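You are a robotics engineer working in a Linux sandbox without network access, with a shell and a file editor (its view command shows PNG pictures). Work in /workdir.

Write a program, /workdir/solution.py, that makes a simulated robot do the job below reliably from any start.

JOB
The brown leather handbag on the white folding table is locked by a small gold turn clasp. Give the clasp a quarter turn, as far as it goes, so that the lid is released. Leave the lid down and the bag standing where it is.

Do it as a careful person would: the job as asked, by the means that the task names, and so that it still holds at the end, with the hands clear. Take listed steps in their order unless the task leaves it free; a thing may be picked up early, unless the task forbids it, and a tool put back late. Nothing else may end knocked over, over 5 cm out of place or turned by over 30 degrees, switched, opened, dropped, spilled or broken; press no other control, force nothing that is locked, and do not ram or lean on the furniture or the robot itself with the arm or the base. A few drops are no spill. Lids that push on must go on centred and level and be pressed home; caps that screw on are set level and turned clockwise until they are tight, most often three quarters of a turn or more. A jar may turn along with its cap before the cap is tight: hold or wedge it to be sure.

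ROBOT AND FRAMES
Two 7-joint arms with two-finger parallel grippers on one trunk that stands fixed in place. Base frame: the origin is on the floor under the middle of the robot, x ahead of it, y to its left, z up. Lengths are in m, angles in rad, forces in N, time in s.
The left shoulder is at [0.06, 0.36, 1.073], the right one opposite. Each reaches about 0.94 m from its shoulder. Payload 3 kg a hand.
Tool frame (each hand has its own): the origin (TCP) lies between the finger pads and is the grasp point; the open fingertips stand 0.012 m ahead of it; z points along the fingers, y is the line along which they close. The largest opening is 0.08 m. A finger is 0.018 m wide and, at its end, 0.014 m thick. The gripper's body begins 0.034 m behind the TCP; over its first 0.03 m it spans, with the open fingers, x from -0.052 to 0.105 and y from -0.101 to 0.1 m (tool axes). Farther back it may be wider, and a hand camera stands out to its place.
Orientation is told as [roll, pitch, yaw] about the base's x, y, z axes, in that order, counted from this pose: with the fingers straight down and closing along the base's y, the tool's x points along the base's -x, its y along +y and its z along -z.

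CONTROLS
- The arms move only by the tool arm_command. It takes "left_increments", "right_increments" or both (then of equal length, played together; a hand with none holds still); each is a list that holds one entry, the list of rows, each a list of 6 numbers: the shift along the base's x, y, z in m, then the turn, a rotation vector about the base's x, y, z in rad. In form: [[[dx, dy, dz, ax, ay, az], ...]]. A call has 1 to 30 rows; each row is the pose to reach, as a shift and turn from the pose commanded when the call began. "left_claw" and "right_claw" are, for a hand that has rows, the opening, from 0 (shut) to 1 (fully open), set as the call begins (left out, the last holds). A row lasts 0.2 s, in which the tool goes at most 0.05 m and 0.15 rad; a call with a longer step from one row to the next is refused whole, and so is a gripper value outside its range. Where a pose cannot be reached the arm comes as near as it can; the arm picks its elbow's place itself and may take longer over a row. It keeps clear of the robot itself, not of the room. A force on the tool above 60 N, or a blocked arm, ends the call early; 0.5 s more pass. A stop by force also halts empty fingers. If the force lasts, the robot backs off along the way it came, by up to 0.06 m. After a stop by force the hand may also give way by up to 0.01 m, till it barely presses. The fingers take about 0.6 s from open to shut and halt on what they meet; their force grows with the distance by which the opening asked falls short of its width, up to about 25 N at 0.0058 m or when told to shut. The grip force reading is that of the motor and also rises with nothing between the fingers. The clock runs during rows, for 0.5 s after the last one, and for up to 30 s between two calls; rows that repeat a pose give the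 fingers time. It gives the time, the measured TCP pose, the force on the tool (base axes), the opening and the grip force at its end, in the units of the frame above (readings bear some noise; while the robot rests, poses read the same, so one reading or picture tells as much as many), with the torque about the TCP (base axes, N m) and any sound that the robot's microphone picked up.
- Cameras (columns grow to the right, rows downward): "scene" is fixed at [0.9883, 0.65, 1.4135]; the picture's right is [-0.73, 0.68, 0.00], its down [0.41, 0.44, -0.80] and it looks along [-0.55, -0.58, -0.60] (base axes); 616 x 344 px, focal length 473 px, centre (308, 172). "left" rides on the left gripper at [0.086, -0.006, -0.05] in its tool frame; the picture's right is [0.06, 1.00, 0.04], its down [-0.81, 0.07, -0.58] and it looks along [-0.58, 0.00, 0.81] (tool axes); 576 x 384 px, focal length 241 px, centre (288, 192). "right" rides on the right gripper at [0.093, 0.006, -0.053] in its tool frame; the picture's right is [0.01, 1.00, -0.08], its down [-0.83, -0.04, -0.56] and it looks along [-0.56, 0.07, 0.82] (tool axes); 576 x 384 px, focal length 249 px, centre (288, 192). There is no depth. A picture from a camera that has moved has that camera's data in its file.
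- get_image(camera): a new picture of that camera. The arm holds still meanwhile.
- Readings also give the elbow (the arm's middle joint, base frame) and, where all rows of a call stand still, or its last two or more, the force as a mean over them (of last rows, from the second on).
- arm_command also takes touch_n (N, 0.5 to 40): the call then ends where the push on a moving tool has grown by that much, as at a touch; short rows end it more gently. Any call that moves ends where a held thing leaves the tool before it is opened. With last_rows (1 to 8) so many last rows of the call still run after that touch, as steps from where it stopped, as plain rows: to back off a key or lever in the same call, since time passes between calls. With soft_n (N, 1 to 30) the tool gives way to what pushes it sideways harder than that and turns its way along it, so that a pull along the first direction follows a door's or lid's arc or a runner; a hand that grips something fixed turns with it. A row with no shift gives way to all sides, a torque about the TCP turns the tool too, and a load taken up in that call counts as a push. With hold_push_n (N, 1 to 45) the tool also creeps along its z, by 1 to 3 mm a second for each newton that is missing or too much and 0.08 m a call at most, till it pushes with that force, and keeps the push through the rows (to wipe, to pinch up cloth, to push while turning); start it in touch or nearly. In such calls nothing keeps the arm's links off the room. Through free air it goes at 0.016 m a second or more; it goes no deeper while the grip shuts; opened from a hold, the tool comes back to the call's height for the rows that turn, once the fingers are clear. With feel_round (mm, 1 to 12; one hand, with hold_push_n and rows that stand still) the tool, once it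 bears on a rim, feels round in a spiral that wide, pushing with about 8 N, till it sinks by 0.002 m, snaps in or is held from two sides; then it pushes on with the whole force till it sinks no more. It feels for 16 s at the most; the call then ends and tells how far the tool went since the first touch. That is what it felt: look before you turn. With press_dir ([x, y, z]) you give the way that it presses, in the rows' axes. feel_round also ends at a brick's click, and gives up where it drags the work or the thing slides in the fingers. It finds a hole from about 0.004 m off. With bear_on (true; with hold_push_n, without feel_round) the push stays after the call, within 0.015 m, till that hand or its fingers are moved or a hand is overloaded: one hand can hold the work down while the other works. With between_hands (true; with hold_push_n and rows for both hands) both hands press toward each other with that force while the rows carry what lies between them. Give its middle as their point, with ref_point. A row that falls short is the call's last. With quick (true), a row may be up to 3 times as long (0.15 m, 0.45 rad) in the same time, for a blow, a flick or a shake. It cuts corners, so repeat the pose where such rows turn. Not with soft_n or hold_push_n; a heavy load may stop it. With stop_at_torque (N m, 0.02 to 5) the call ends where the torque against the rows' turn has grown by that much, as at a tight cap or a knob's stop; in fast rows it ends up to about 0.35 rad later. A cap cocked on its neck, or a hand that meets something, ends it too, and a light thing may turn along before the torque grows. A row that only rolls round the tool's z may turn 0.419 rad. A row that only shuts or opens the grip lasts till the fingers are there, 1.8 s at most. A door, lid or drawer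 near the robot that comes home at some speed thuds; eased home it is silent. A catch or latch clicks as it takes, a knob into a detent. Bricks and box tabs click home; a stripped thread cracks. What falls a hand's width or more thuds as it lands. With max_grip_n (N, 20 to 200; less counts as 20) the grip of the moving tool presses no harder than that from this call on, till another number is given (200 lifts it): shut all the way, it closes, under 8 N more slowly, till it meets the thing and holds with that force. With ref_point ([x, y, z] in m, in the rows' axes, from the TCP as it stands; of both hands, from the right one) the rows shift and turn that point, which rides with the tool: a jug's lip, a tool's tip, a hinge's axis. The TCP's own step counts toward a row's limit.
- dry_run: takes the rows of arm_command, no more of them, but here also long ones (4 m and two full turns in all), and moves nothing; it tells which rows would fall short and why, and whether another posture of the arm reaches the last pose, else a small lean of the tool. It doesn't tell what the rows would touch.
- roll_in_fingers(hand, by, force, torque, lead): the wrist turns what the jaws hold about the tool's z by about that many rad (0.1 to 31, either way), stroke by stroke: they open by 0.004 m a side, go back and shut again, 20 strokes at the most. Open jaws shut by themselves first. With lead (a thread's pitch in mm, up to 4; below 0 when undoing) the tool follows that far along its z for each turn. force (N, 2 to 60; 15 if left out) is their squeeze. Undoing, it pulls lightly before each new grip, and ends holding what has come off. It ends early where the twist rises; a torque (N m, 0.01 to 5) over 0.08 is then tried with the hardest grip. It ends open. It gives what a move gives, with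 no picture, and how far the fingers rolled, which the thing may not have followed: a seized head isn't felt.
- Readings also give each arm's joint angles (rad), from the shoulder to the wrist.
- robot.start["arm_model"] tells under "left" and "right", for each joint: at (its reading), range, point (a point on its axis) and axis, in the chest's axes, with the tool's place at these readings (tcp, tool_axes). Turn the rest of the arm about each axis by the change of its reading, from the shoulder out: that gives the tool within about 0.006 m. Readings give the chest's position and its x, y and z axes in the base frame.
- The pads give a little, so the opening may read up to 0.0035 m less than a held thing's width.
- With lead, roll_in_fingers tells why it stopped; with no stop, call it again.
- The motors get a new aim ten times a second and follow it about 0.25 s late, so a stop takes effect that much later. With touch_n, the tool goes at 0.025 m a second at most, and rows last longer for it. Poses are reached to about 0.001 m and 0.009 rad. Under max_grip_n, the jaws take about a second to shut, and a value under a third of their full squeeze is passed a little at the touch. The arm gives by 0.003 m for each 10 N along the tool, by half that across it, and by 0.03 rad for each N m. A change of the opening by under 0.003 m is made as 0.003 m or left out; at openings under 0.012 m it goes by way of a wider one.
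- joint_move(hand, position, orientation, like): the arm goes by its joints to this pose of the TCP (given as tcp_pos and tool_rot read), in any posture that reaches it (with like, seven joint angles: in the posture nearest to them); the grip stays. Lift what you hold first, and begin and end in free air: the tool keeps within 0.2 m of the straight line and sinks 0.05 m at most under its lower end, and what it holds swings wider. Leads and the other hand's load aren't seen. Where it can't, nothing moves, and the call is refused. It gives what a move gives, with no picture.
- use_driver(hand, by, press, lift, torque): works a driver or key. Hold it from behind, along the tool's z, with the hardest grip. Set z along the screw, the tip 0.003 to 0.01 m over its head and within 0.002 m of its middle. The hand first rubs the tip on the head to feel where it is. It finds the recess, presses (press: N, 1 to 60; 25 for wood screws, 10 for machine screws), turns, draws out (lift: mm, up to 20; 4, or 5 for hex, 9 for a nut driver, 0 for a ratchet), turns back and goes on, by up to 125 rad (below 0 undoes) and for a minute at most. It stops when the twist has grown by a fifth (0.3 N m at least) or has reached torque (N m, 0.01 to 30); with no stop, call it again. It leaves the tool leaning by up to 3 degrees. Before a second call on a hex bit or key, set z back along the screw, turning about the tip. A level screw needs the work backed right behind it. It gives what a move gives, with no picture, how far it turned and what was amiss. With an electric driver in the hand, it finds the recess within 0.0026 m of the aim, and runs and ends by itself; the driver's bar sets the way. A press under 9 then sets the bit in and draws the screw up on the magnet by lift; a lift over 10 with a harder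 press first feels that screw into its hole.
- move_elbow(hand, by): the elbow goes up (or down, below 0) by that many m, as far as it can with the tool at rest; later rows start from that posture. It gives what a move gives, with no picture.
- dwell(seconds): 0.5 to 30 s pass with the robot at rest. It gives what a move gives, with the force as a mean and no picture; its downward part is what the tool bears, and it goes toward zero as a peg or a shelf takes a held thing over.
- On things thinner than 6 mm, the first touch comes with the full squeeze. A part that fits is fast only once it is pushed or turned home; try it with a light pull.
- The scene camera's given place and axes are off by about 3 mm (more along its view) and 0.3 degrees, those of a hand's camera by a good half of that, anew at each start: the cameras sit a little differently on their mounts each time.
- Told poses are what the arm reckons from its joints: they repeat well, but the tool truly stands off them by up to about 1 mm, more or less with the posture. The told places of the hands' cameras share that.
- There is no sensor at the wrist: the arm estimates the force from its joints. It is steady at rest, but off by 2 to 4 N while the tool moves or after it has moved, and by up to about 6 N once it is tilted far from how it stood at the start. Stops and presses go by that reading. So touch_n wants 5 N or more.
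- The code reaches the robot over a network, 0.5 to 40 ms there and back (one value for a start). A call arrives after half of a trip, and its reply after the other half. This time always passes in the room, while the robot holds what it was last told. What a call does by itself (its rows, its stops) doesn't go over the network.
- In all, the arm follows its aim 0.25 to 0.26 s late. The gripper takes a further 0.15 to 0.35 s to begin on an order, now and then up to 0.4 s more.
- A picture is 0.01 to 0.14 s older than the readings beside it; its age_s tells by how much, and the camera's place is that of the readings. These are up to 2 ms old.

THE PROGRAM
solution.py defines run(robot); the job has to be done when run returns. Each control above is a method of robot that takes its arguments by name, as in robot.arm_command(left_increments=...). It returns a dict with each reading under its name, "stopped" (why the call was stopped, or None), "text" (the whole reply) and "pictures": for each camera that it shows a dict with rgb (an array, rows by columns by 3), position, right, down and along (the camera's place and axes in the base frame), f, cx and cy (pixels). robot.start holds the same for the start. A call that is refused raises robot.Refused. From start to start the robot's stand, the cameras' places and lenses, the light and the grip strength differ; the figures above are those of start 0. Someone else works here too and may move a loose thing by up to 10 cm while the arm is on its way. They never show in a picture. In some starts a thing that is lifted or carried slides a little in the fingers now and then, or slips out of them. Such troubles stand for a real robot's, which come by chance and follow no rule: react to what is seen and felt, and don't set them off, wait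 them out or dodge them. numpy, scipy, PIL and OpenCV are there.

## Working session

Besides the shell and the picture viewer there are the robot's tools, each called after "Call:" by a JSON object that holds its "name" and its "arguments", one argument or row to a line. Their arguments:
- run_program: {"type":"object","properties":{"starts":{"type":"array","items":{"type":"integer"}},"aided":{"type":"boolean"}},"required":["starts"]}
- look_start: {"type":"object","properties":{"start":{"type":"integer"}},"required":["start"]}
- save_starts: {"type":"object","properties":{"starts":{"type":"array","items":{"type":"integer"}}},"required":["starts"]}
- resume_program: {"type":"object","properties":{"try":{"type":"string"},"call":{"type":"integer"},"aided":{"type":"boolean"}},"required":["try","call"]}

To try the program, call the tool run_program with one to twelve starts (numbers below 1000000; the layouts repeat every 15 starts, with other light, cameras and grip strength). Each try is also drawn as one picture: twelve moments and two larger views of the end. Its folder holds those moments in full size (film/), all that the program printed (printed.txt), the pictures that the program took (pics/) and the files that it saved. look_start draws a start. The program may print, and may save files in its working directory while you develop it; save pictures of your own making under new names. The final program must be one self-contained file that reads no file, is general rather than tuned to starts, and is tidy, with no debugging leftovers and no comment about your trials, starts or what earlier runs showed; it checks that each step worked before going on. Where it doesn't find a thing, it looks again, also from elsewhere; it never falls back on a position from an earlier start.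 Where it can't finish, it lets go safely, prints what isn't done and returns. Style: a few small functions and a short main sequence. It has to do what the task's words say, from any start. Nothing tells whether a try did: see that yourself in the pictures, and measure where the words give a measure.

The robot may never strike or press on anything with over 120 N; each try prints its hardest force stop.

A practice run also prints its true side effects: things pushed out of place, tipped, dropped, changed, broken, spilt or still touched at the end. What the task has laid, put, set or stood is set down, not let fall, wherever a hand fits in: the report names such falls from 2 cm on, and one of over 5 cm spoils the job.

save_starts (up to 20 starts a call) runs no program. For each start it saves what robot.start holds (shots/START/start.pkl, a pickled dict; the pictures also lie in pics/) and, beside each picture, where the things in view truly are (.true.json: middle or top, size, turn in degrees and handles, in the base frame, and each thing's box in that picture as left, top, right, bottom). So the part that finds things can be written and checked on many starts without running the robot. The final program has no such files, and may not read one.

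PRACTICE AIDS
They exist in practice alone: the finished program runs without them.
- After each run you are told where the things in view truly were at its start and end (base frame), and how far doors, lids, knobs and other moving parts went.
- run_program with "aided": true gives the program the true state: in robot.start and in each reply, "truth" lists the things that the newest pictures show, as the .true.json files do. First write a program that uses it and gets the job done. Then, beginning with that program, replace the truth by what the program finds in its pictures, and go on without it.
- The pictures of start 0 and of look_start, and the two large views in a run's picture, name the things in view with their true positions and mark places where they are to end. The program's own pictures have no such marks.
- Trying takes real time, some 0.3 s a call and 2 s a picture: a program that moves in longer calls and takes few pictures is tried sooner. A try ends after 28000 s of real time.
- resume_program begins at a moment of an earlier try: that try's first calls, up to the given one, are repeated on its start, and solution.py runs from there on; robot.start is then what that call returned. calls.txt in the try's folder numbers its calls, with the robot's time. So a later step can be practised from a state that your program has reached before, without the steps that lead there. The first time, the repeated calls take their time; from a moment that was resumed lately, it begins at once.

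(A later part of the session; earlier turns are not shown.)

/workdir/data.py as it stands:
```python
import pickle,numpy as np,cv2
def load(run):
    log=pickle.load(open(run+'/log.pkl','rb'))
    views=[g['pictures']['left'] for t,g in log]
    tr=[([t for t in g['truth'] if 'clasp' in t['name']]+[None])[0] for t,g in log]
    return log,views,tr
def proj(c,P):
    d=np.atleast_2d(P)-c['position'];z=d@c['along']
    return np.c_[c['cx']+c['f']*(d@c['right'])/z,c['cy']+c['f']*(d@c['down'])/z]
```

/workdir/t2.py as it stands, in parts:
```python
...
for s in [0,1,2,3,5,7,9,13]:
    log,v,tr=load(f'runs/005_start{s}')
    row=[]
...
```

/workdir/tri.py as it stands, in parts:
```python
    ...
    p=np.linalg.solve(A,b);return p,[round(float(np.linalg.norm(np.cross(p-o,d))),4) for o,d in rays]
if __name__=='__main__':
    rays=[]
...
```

View /workdir/pics/z.png

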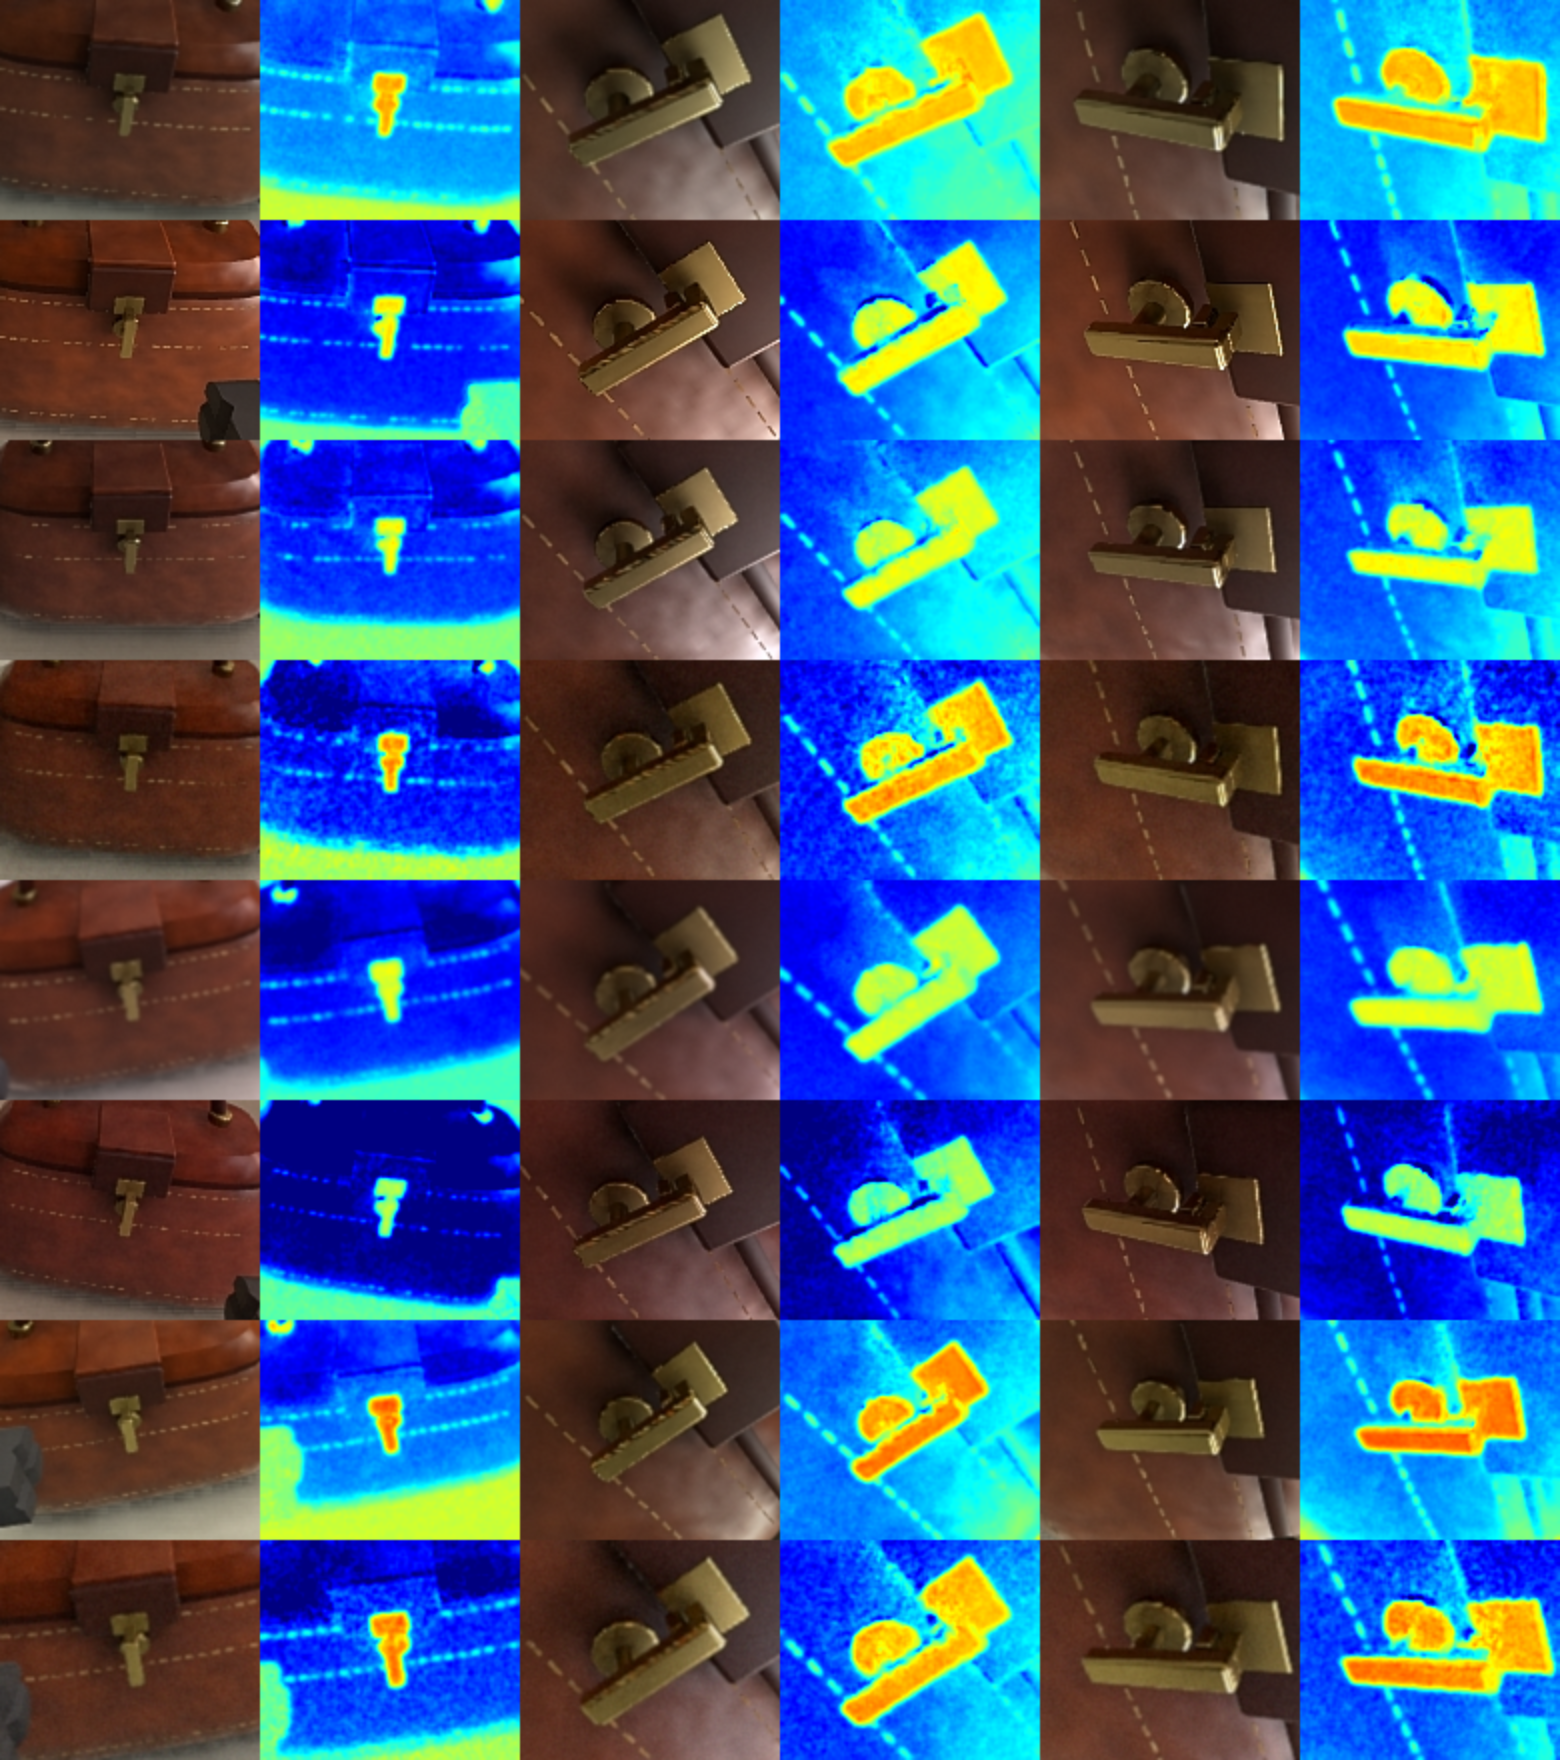

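```bash
cd /workdir; cat > fit0.py <<'E'
from data import *
from scipy.spatial.transform import Rotation as Rot
from scipy.optimize import least_squares
from scipy.ndimage import map_coordinates, gaussian_filter1d
np.set_printoptions(precision=2,suppress=True,linewidth=200)
# barfront, barhalf, barlo, barhi, platex, platehalf, platelo, platehi, discx, discr
S0=np.array([-9.5,5,-15,29.5,7,12,21,38.5,12.5,10.5])
def rect(x,h,lo,hi,n=(8,8)):
    c=np.array([[x,-h,lo],[x,h,lo],[x,h,hi],[x,-h,hi]]);P=[];T=[]
    for i in range(4):
        a,b=c[i],c[(i+1)%4];k=n[i%2]
        for t in (np.arange(k)+1)/(k+1): P.append(a+t*(b-a));T.append((b-a)/np.linalg.norm(b-a))
    return np.array(P),np.array(T)
def outline(S):
    t=np.linspace(0,2*np.pi,24,endpoint=False)
    parts=[rect(*S[:4],n=(4,20)),rect(*S[4:8],n=(11,8)),(np.c_[t*0+S[8],S[9]*np.cos(t),S[9]*np.sin(t)],np.c_[0*t,-np.sin(t),np.cos(t)])]
    return np.vstack([p[0] for p in parts]),np.vstack([p[1] for p in parts]),np.concatenate([[i]*len(p[0]) for i,p in enumerate(parts)])
def box(x0,x1,h,lo,hi): return np.array([[x,y,z] for x in(x0,x1) for y in(-h,h) for z in(lo,hi)])
def gold(rgb):
    f=cv2.GaussianBlur(rgb.astype(np.float32),(0,0),0.7);r,g,b=f.transpose(2,0,1)
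    return (g-0.5*r-0.5*b)/(f.mean(2)+12)
def pr(c,x,P,turns):
    P=np.where(np.reshape(turns,(-1,1)),Rot.from_rotvec([x[4],0,0]).apply(P),P)*1e-3*(1+x[5])
    W=Rot.from_rotvec([0,0,x[3]]).apply(P)+x[:3]
    d=Rot.from_rotvec(x[9:12]).apply((W-c['position'])@np.c_[c['right'],c['down'],c['along']]-x[6:9])
    return c['f']*d[:,:2]/d[:,2:]+[c['cx']-.5,c['cy']-.5]
def edges(c,x,S,reach):
    P,T,part=outline(S);tn=part==0
    uv=pr(c,x,P,tn);t=pr(c,x,P+T,tn)-uv;t/=np.linalg.norm(t,axis=1)[:,None];n=np.c_[t[:,1],-t[:,0]]
    hulls=[pr(c,x,box(S[0],S[0]+6,*S[1:4]),True),pr(c,x,box(S[0],S[0]+13,S[1],S[3]-6,S[3]),True),pr(c,x,box(0,S[4],4,16,21),False),pr(c,x,box(S[4],S[4],*S[5:8]),False),pr(c,x,P[part==2],False)]
    hulls=[cv2.convexHull(h.astype(np.float32)) for h in hulls]
    dist=lambda h,Q:np.array([cv2.pointPolygonTest(h,tuple(map(float,q)),True) for q in Q])
    ok=np.all([dist(h,uv+2*n)<-1.5 for h in hulls],axis=0)&(tn|np.all([dist(h,uv-n)<-1.5 for h in hulls[:2]],axis=0))
    s=np.arange(-reach-2,reach+2.01,.1)
    Q=uv[:,None]+s[None,:,None]*n[:,None]
    if 'gold' not in c:c['gold']=gold(c['rgb'])
    prof=map_coordinates(c['gold'],[Q[...,1],Q[...,0]],order=1,mode='nearest')
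    g=-gaussian_filter1d(prof,6,order=1,axis=1)[:,20:-20]*10
    k=g.argmax(1);ok&=(g.max(1)>0.03)&(k>0)&(k<g.shape[1]-1)
    return ok,(uv+s[20:-20][k][:,None]*n)[ok],n[ok]
SIG=np.array([1,1,1,1,1,.03,.002,.002,.003,.003,.003,.003,.5])
def res(x,S,views,E):
    P,T,part=outline(S)
    return np.concatenate([((pr(c,x,P[ok],part[ok]==0)-q)*n).sum(1)+x[12] for c,(ok,q,n) in zip(views,E)])
def fit(views,x0,S,sig=SIG):
    x=x0.copy()
    for reach in (7,5,3,2,2):
        E=[edges(c,x,S,reach) for c in views]
        def f(x):
            r=res(x,S,views,E);r=np.sign(r)*np.sqrt(2*.25*np.log1p(r*r/.25/2))
            return np.r_[r,(x-x0)/sig]
        x=least_squares(f,x,x_scale=np.minimum(sig,.01)).x
    r=res(x,S,views,E)
    return x,E,np.sqrt(np.mean(r**2)),len(r)
def start(s):
    log,v,tr=load(f'runs/005_start{s}');t=tr[3]
    a=np.array(t['axis'])
    piv=np.mean([np.mean([np.array(t['pivot']),np.array(t['centre'])+.0053*a-[0,0,.0076],np.array(t['handles'][0])+.007*a-[0,0,.004]],axis=0) for t in tr[:10]],axis=0)
    return v,np.r_[piv,np.arctan2(a[1],a[0]),np.zeros(9)]
if __name__=='__main__':
    S=S0.copy();D=[start(s) for s in [0,1,2,3,5,7,9,13]]
    for it in range(5):
        F=[fit(v[3:11],x0,S) for v,x0 in D]
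        def f(p):
            Sx=p[:10];X=p[10:].reshape(-1,13)
            return np.concatenate([np.r_[res(x,Sx,v[3:11],E),(x-x0)/np.r_[.002,1,1,1,1,.01,SIG[6:]]] for (v,x0),(_,E,_,_),x in zip(D,F,X)])
        if it<3:
            S=least_squares(f,np.r_[S,np.ravel([a[0] for a in F])],x_scale='jac',max_nfev=4).x[:10];print(S)
        else: break
    for (v,x0),(x,E,rms,n) in zip(D,F): print((x-x0)[:3]*1e3,np.degrees((x-x0)[3:5]),x[5:6]*100,x[6:9]*1e3,np.degrees(x[9:12]),x[12:],round(rms,2),n)
    np.save('S.npy',S)
E
time python3 fit0.py
```

```text
[ -9.9    4.92 -16.03  28.8    6.63  12.3   19.77  38.1   10.44  10.87]
[ -9.92   4.89 -16.11  28.68   6.55  12.29  19.42  37.98   9.94  10.97]
[ -9.92   4.88 -16.12  28.63   6.56  12.29  19.36  37.95   9.86  10.98]
[0.11 0.11 0.99] [ 0.15 -0.37] [-0.33] [-0.19  1.11  0.78] [ 0.03 -0.07  0.03] [0.58] 0.5 535
[0.44 0.37 1.02] [ 0.34 -0.34] [-0.14] [-1.1  -1.53 -0.4 ] [0.13 0.15 0.34] [0.14] 0.44 550
[ 0.26 -0.77  0.41] [ 0.43 -0.2 ] [0.32] [-0.66  0.34  0.46] [-0.05 -0.01  0.06] [0.28] 0.43 538
[0.32 0.56 1.06] [ 0.25 -0.34] [-0.34] [-2.65  0.67 -2.21] [0.06 0.16 0.23] [0.64] 0.48 530
[-0.46  0.34  0.62] [ 0.65 -0.47] [0.47] [-1.97 -1.43  1.12] [-0.18  0.07  0.34] [0.85] 0.58 504
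[-0.63 -0.42 -0.54] [ 0.09 -0.17] [-0.17] [-0.01 -0.77 -1.16] [ 0.04 -0.16  0.03] [0.38] 0.38 550
[0.1  0.69 0.99] [ 0.18 -0.  ] [0.05] [-0.86  1.49 -0.51] [0.02 0.11 0.2 ] [0.8] 0.4 528
[-0.6  -0.71  0.51] [ 0.04 -0.46] [0.19] [-1.44  0.05  1.86] [-0.11  0.09  0.02] [0.75] 0.47 530
real	0m32.071s
user	0m34.078s
sys	0m0.172s
```

```bash
cd /workdir; cat > t3.py <<'E'
from fit0 import *
from PIL import Image
S=np.load('S.npy');D=[start(s) for s in [0,1,2,3,5,7,9,13]]
for sub,cal in [([3,4,5],0),([3,5,10],0),([3,4,5],1),([5,8],1),([4,5,8],1),([2,5,8,9],1),([2,5,8,7,9],1),([3,5,7,9],1),([2,5,8,7,10],1)]:
    sig=SIG.copy()
    if not cal: sig[6:12]=1e-6
    e=np.array([(fit([v[i] for i in sub],x0,S,sig)[0]-x0)[:6]*[1e3,1e3,1e3,57,57,100] for v,x0 in D])
    print(sub,cal,'mean',e.mean(0),'sd',e.std(0),e[:,0])
rows=[]
for v,x0 in D[0],D[4],D[5]:
    x,E,_,_=fit(v[3:11],x0,S);P,T,part=outline(S);row=[]
    for i in [3,5,7,8]:
        c=v[i];ok,q,n=E[i-3];uv=pr(c,x,P,part==0);o=np.round(uv.mean(0)).astype(int)-55
        im=cv2.resize(c['rgb'][o[1]:o[1]+110,o[0]:o[0]+110],None,fx=4,fy=4,interpolation=cv2.INTER_CUBIC)
        for p in uv[ok]: cv2.circle(im,tuple(np.round((p-o+.5)*4-.5).astype(int).tolist()),1,(0,255,255),-1)
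        for p in q: cv2.circle(im,tuple(np.round((p-o+.5)*4-.5).astype(int).tolist()),1,(255,0,0),-1)
        row.append(im)
    rows.append(np.hstack(row))
Image.fromarray(np.vstack(rows)).save('pics/z.png')
E
python3 t3.py
```

```text
[3, 4, 5] 0 mean [-0.1  -0.95  0.46 -0.42 -0.45  0.31] sd [2.13 0.84 0.75 0.72 0.46 0.9 ] [ 1.93 -1.81  0.43  2.11 -3.74 -1.31  2.76 -1.2 ]
[3, 5, 10] 0 mean [-0.15 -1.04  0.65 -0.18 -0.31  0.08] sd [2.21 0.82 1.06 0.19 0.3  1.44] [ 1.6  -1.88  0.29  2.57 -4.12 -1.01  2.63 -1.27]
[3, 4, 5] 1 mean [-0.02  0.05  0.64  0.14  0.03 -0.03] sd [1.99 0.63 0.65 0.3  0.28 0.82] [ 0.87 -0.72 -0.6   3.13 -2.28 -1.15  2.9  -2.3 ]
[5, 8] 1 mean [ 0.65 -0.25  0.37 -0.36 -0.54  0.59] sd [1.84 0.45 0.52 0.28 0.18 0.54] [ 1.4   0.18  0.74  3.79 -2.04 -1.24  2.76 -0.43]
[4, 5, 8] 1 mean [ 0.5  -0.17  0.43  0.15 -0.3  -0.01] sd [0.56 0.46 0.53 0.22 0.21 0.63] [ 0.6   0.54  0.37  1.27 -0.09 -0.26  1.41  0.19]
[2, 5, 8, 9] 1 mean [ 1.16 -0.18  0.41  0.22 -0.26  1.36] sd [1.44 0.46 0.41 0.16 0.15 1.05] [ 0.51  2.31  0.28  3.93  0.25 -0.41  2.44 -0.04]
[2, 5, 8, 7, 9] 1 mean [ 0.57 -0.07  0.54  0.34 -0.36  0.86] sd [1.49 0.5  0.43 0.22 0.16 1.34] [ 1.27  1.18  0.04  3.12 -1.81 -0.4   1.89 -0.77]
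[3, 5, 7, 9] 1 mean [-0.02  0.06  0.59  0.34 -0.27 -0.2 ] sd [0.82 0.63 0.55 0.21 0.18 0.69] [ 1.14 -0.46 -0.27  1.18 -1.44 -0.09  0.3  -0.54]
[2, 5, 8, 7, 10] 1 mean [ 0.11 -0.02  0.56  0.24 -0.38  0.4 ] sd [1.11 0.5  0.48 0.17 0.21 0.35] [ 0.81  0.36 -0.29  2.15 -1.37 -0.54  0.93 -1.19]
```

View /workdir/pics/z.png

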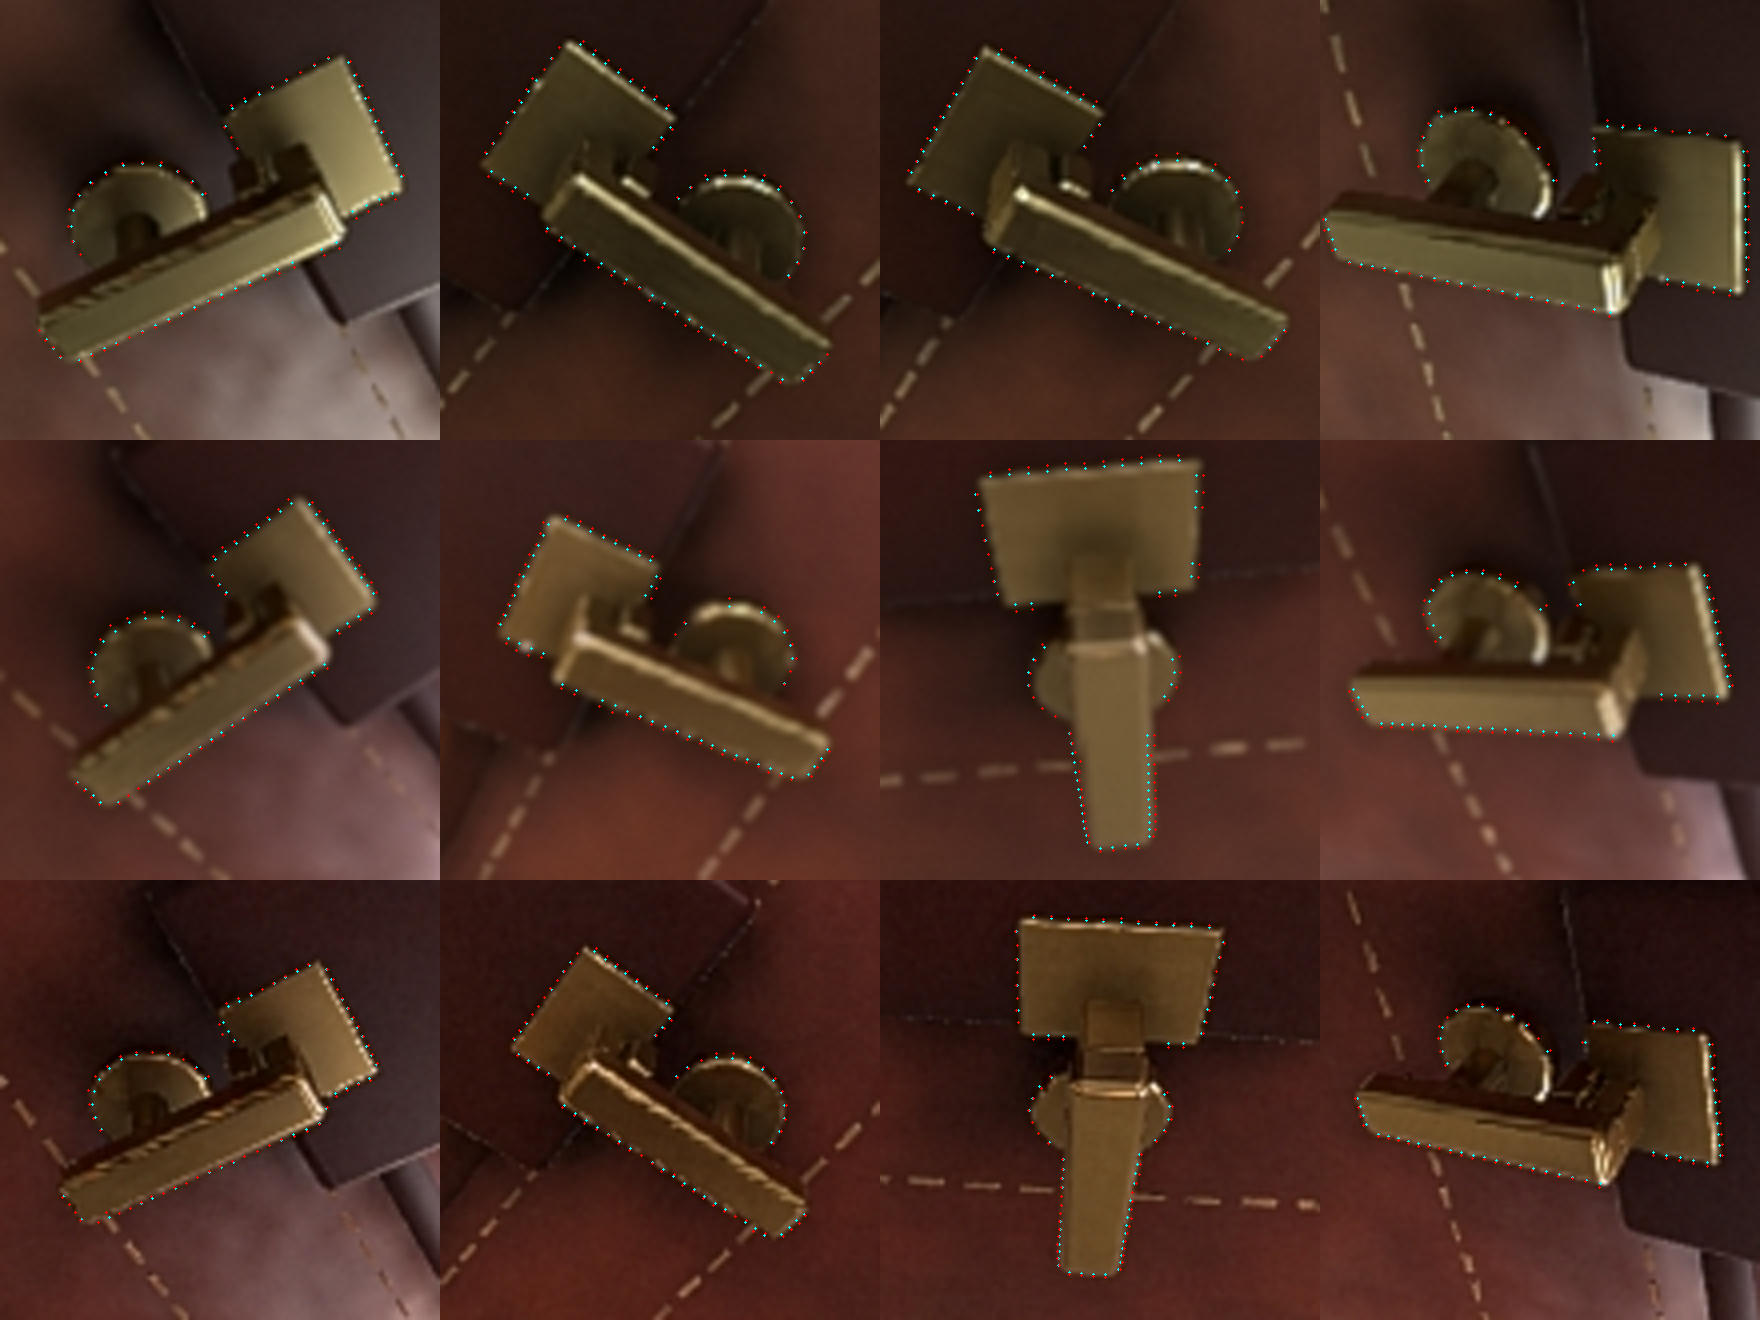

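```bash
cd /workdir; cat > solution.py <<'E'
import numpy as np, pickle, warnings
warnings.simplefilter('ignore')
from scipy.spatial.transform import Rotation as Rot
np.set_printoptions(precision=4,suppress=True,linewidth=200)
R0=np.diag([-1.,1,-1])
def pose(r): return np.array(r['left_tcp_pos']),Rot.from_euler('xyz',r['left_tool_rot']).as_matrix()@R0
def show(tag,r):
    R=pose(r)[1]
    print(tag,r['clock'],r['left_tcp_pos'],'roll %.1f'%np.degrees(np.arctan2(-R[2,1],R[2,0])),'F',r['left_contact_force'],'T',r['left_torque'],'w',r['left_gripper_width'],r['stopped'], [(t['now'],t['pivot']) for t in r.get('truth',[]) if 'clasp' in t['name']],r['left_joint angles'],r['text'].split('\n')[-1][:300] if 'chest axes' not in r['text'].split('\n')[-1] else '',file=open('out.txt','a'))
def move(robot,r,p,R,step=0.03,**kw):
    p0,Ra=pose(r);d=np.r_[p-p0,Rot.from_matrix(R@Ra.T).as_rotvec()]
    n=int(max(np.linalg.norm(d[:3])/step,np.linalg.norm(d[3:])/0.14))+1
    return robot.arm_command(left_increments=[[list(d*min(i+1,n)/n) for i in range(n+1)]],**kw)
def run(robot):
    r=robot.start;log=[]
    def pic(tag):
        g=robot.get_image(camera='left');g['r']={k:v for k,v in r.items() if k!='pictures'};log.append((tag,g));return g
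    c=[t for t in r['truth'] if 'clasp' in t['name']][0]
    depth=[0.016,0.0175,0.019,0.020][int(r['left_tcp_pos'][0]*1e4)%4];print('depth',depth)
    up=np.array([0,0,1.]);L=np.array([[0,0,1.],[0,-1,0],[1,0,0]])
    rows=lambda d:[[list(np.r_[d*(i+1)/10,0,0,0]) for i in range(10)]]
    r=robot.arm_command(left_increments=rows(np.array([0.52,0.33,1.15])-r['left_tcp_pos']),right_increments=rows(np.array([0.48,-0.25,1.15])-r['right_tcp_pos']))
    r=robot.joint_move(hand='left',position=[0.6,0.22,1.1],orientation=[0,np.pi/2,np.pi],like=[0.75,0.95,-0.63,1.7,-2.72,0.84,0.24])
    show('jm',r);g=pic('jm')
    for back,h,roll,pitch,yaw in [(0.16,0.03,0,0,0),(0.07,-0.01,0,0,0),(0.07,-0.01,70,0,0),(0.08,-0.01,0,0,35),(0.08,-0.01,-70,35,0),(0.07,-0.01,-70,0,0),(0.05,0,0,0,0),(depth,0,0,0,0)]:
        c=([t for t in g['truth'] if 'clasp' in t['name']]+[c])[0]
        a=np.array(c['axis']);a/=np.linalg.norm(a);piv=np.array(c['pivot'])
        B=np.c_[a,np.cross(up,a),up];R=B@L
        Rv=B@Rot.from_euler('xyz',[roll,pitch,yaw],degrees=True).as_matrix()@L
        r=move(robot,r,piv+Rv@[h,0,-back],Rv);show('mv',r);g=pic('mv')
    r=robot.arm_command(left_increments=[[[0]*6]*3],left_claw=0);show('grip',r);pic('grip')
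    r=robot.arm_command(left_increments=[[[0,0,0]+list(a*0.075*min(k+1,20)) for k in range(23)]],stop_at_torque=1.0);show('turn',r)
    for i in range(6):
        r=robot.arm_command(left_increments=[[[0,0,0]+list(a*0.025) for k in range(3)]]);show('turn',r)
    pic('turned')
    r=robot.arm_command(left_increments=[[[0]*6]*3],left_claw=0.22);show('open',r)
    p,Rn=pose(r)
    r=move(robot,r,p-0.05*a,Rn);show('back',r);pic('back')
    r=move(robot,r,piv-0.07*a-0.01*up,R,left_claw=1);show('back',r);pic('end')
    pickle.dump(log,open('log.pkl','wb'))
E
```

```text
(no output)
```

Call:
{"name": "run_program", "arguments": {
  "starts": [4,6,8,10,11,12,14,16,24,28],
  "aided": true
}}

```text
start 4: the program ran to its end; ended at 44 s after 34 calls; force stops 0; side effects: none; picture: runs/006_start4/film.png
truly, at the start (base frame, m): handbag turn clasp middle [0.811, 0.278, 0.886], turned to 0.0 degrees (shut 0.0, open 90.0); computer mouse middle [0.443, 0.64, 0.749], turned -80.0 degrees; shoulder strap middle [0.76, 0.519, 0.755]
truly, at the end (base frame, m): handbag turn clasp middle [0.812, 0.271, 0.879], turned to 90.0 degrees (shut 0.0, open 90.0); handbag lid middle [0.894, 0.282, 0.93], turned to -0.0 degrees (shut 0.0, open 105.0); leather handbag middle [0.897, 0.282, 0.82], turned -87.0 degrees; shoulder strap middle [0.76, 0.519, 0.755]
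truly, parts that move: handbag turn clasp turns from 0 (shut) to 90 (open) degrees: 0 at the start, 0 to 90 on the way, 90 at the end; handbag lid turns from 0 (shut) to 105 (open) degrees: -0 at the start, -0 to -0 on the way, -0 at the end
depth 0.0175

start 6: the program ran to its end; ended at 44 s after 34 calls; force stops 0; side effects: none; picture: runs/006_start6/film.png
truly, at the start (base frame, m): handbag turn clasp middle [0.841, 0.191, 0.892], turned to 0.0 degrees (shut 0.0, open 90.0)
truly, at the end (base frame, m): handbag turn clasp middle [0.84, 0.184, 0.884], turned to 90.0 degrees (shut 0.0, open 90.0); handbag lid middle [0.923, 0.186, 0.935], turned to -0.0 degrees (shut 0.0, open 105.0); leather handbag middle [0.926, 0.185, 0.826], turned -94.0 degrees; shoulder strap middle [0.811, 0.451, 0.762]
truly, parts that move: handbag turn clasp turns from 0 (shut) to 90 (open) degrees: 0 at the start, 0 to 90 on the way, 90 at the end; handbag lid turns from 0 (shut) to 105 (open) degrees: -0 at the start, -0 to -0 on the way, -0 at the end
depth 0.016

start 8: the program ran to its end; ended at 46 s after 34 calls; force stops 0; side effects: none; picture: runs/006_start8/film.png
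truly, at the start (base frame, m): handbag turn clasp middle [0.824, 0.281, 0.885], turned to 0.0 degrees (shut 0.0, open 90.0)
truly, at the end (base frame, m): handbag turn clasp middle [0.824, 0.276, 0.878], turned to 90.0 degrees (shut 0.0, open 90.0); handbag lid middle [0.906, 0.285, 0.929], turned to -0.0 degrees (shut 0.0, open 105.0); leather handbag middle [0.909, 0.285, 0.819], turned -89.0 degrees; shoulder strap middle [0.753, 0.53, 0.755]
truly, parts that move: handbag turn clasp turns from 0 (shut) to 90 (open) degrees: 0 at the start, 0 to 90 on the way, 90 at the end; handbag lid turns from 0 (shut) to 105 (open) degrees: -0 at the start, -0 to -0 on the way, -0 at the end
depth 0.02

start 10: the program ran to its end; ended at 44 s after 34 calls; force stops 0; side effects: none; picture: runs/006_start10/film.png
truly, at the start (base frame, m): handbag turn clasp middle [0.842, 0.213, 0.894], turned to 0.0 degrees (shut 0.0, open 90.0)
truly, at the end (base frame, m): handbag turn clasp middle [0.841, 0.206, 0.886], turned to 90.0 degrees (shut 0.0, open 90.0); handbag lid middle [0.924, 0.207, 0.937], turned to -0.0 degrees (shut 0.0, open 105.0); leather handbag middle [0.927, 0.207, 0.828], turned -94.0 degrees; shoulder strap middle [0.792, 0.452, 0.764]
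truly, parts that move: handbag turn clasp turns from 0 (shut) to 90 (open) degrees: 0 at the start, 0 to 90 on the way, 90 at the end; handbag lid turns from 0 (shut) to 105 (open) degrees: -0 at the start, -0 to -0 on the way, -0 at the end
depth 0.0175

start 11: the program ran to its end; ended at 43 s after 34 calls; force stops 0; side effects: none; picture: runs/006_start11/film.png
truly, at the start (base frame, m): handbag turn clasp middle [0.818, 0.216, 0.896], turned to 0.0 degrees (shut 0.0, open 90.0); computer mouse middle [0.47, 0.625, 0.759], turned -95.0 degrees; small glass middle [0.9, -0.205, 0.786], turned -4.0 degrees
truly, at the end (base frame, m): handbag turn clasp middle [0.818, 0.208, 0.888], turned to 90.0 degrees (shut 0.0, open 90.0); handbag lid middle [0.901, 0.21, 0.939], turned to -0.0 degrees (shut 0.0, open 105.0); leather handbag middle [0.903, 0.21, 0.83], turned -94.0 degrees; shoulder strap middle [0.796, 0.479, 0.766]
truly, parts that move: handbag turn clasp turns from 0 (shut) to 90 (open) degrees: 0 at the start, 0 to 90 on the way, 90 at the end; handbag lid turns from 0 (shut) to 105 (open) degrees: -0 at the start, -0 to -0 on the way, -0 at the end
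depth 0.019

start 12: the program ran to its end; ended at 46 s after 34 calls; force stops 0; side effects: none; picture: runs/006_start12/film.png
truly, at the start (base frame, m): handbag turn clasp middle [0.829, 0.297, 0.894], turned to 0.0 degrees (shut 0.0, open 90.0); computer mouse middle [0.449, 0.686, 0.755], turned -15.0 degrees
truly, at the end (base frame, m): handbag turn clasp middle [0.829, 0.289, 0.886], turned to 90.0 degrees (shut 0.0, open 90.0); handbag lid middle [0.912, 0.298, 0.937], turned to -0.0 degrees (shut 0.0, open 105.0); leather handbag middle [0.915, 0.298, 0.828], turned -89.0 degrees; shoulder strap middle [0.773, 0.539, 0.764]
truly, parts that move: handbag turn clasp turns from 0 (shut) to 90 (open) degrees: 0 at the start, 0 to 90 on the way, 90 at the end; handbag lid turns from 0 (shut) to 105 (open) degrees: -0 at the start, -0 to -0 on the way, -0 at the end
depth 0.02

start 14: the program ran to its end; ended at 45 s after 34 calls; force stops 0; side effects: none; picture: runs/006_start14/film.png
truly, at the start (base frame, m): handbag turn clasp middle [0.848, 0.216, 0.887], turned to 0.0 degrees (shut 0.0, open 90.0); handbag lid middle [0.93, 0.211, 0.93], turned to -0.0 degrees (shut 0.0, open 105.0); small glass middle [0.934, -0.204, 0.774], turned -3.0 degrees; leather handbag middle [0.933, 0.211, 0.821], turned -93.0 degrees
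truly, at the end (base frame, m): handbag turn clasp middle [0.847, 0.209, 0.879], turned to 90.0 degrees (shut 0.0, open 90.0); handbag lid middle [0.93, 0.212, 0.93], turned to -0.0 degrees (shut 0.0, open 105.0); leather handbag middle [0.932, 0.211, 0.821], turned -93.0 degrees; shoulder strap middle [0.818, 0.448, 0.758]
truly, parts that move: handbag turn clasp turns from 0 (shut) to 90 (open) degrees: 0 at the start, 0 to 90 on the way, 90 at the end; handbag lid turns from 0 (shut) to 105 (open) degrees: -0 at the start, -0 to -0 on the way, -0 at the end
depth 0.0175

start 16: the program ran to its end; ended at 44 s after 34 calls; force stops 0; side effects: none; picture: runs/006_start16/film.png
truly, at the start (base frame, m): handbag turn clasp middle [0.838, 0.175, 0.893], turned to 0.0 degrees (shut 0.0, open 90.0); computer mouse middle [0.546, 0.599, 0.754], turned -65.0 degrees
truly, at the end (base frame, m): handbag turn clasp middle [0.837, 0.168, 0.886], turned to 90.0 degrees (shut 0.0, open 90.0); handbag lid middle [0.92, 0.168, 0.937], turned to -0.0 degrees (shut 0.0, open 105.0); leather handbag middle [0.923, 0.168, 0.828], turned -95.0 degrees; shoulder strap middle [0.808, 0.422, 0.764]
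truly, parts that move: handbag turn clasp turns from 0 (shut) to 90 (open) degrees: 0 at the start, 0 to 90 on the way, 90 at the end; handbag lid turns from 0 (shut) to 105 (open) degrees: -0 at the start, -0 to -0 on the way, -0 at the end
depth 0.02

start 24: the program ran to its end; ended at 45 s after 34 calls; force stops 0; side effects: none; picture: runs/006_start24/film.png
truly, at the start (base frame, m): handbag turn clasp middle [0.758, 0.313, 0.892], turned to 0.0 degrees (shut 0.0, open 90.0); computer mouse middle [0.406, 0.688, 0.754], turned -57.0 degrees; small glass middle [0.892, -0.095, 0.78], turned 3.0 degrees; handbag lid middle [0.841, 0.318, 0.935], turned to -0.0 degrees (shut 0.0, open 105.0)
truly, at the end (base frame, m): handbag turn clasp middle [0.759, 0.305, 0.884], turned to 90.0 degrees (shut 0.0, open 90.0); handbag lid middle [0.841, 0.318, 0.935], turned to -0.0 degrees (shut 0.0, open 105.0); leather handbag middle [0.843, 0.318, 0.826], turned -87.0 degrees; shoulder strap middle [0.722, 0.566, 0.761]
truly, parts that move: handbag turn clasp turns from 0 (shut) to 90 (open) degrees: 0 at the start, 0 to 90 on the way, 90 at the end; handbag lid turns from 0 (shut) to 105 (open) degrees: -0 at the start, -0 to -0 on the way, -0 at the end
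depth 0.016

start 28: the program ran to its end; ended at 45 s after 34 calls; force stops 0; side effects: none; picture: runs/006_start28/film.png
truly, at the start (base frame, m): handbag turn clasp middle [0.769, 0.319, 0.886], turned to 0.0 degrees (shut 0.0, open 90.0); small glass middle [0.905, -0.088, 0.779], turned 3.0 degrees; handbag lid middle [0.852, 0.324, 0.929], turned to -0.0 degrees (shut 0.0, open 105.0)
truly, at the end (base frame, m): handbag turn clasp middle [0.769, 0.313, 0.878], turned to 90.0 degrees (shut 0.0, open 90.0); handbag lid middle [0.851, 0.325, 0.929], turned to -0.0 degrees (shut 0.0, open 105.0); leather handbag middle [0.854, 0.325, 0.82], turned -87.0 degrees; shoulder strap middle [0.705, 0.586, 0.756]
truly, parts that move: handbag turn clasp turns from 0 (shut) to 90 (open) degrees: 0 at the start, 0 to 90 on the way, 90 at the end; handbag lid turns from 0 (shut) to 105 (open) degrees: -0 at the start, -0 to -0 on the way, -0 at the end
depth 0.02
```

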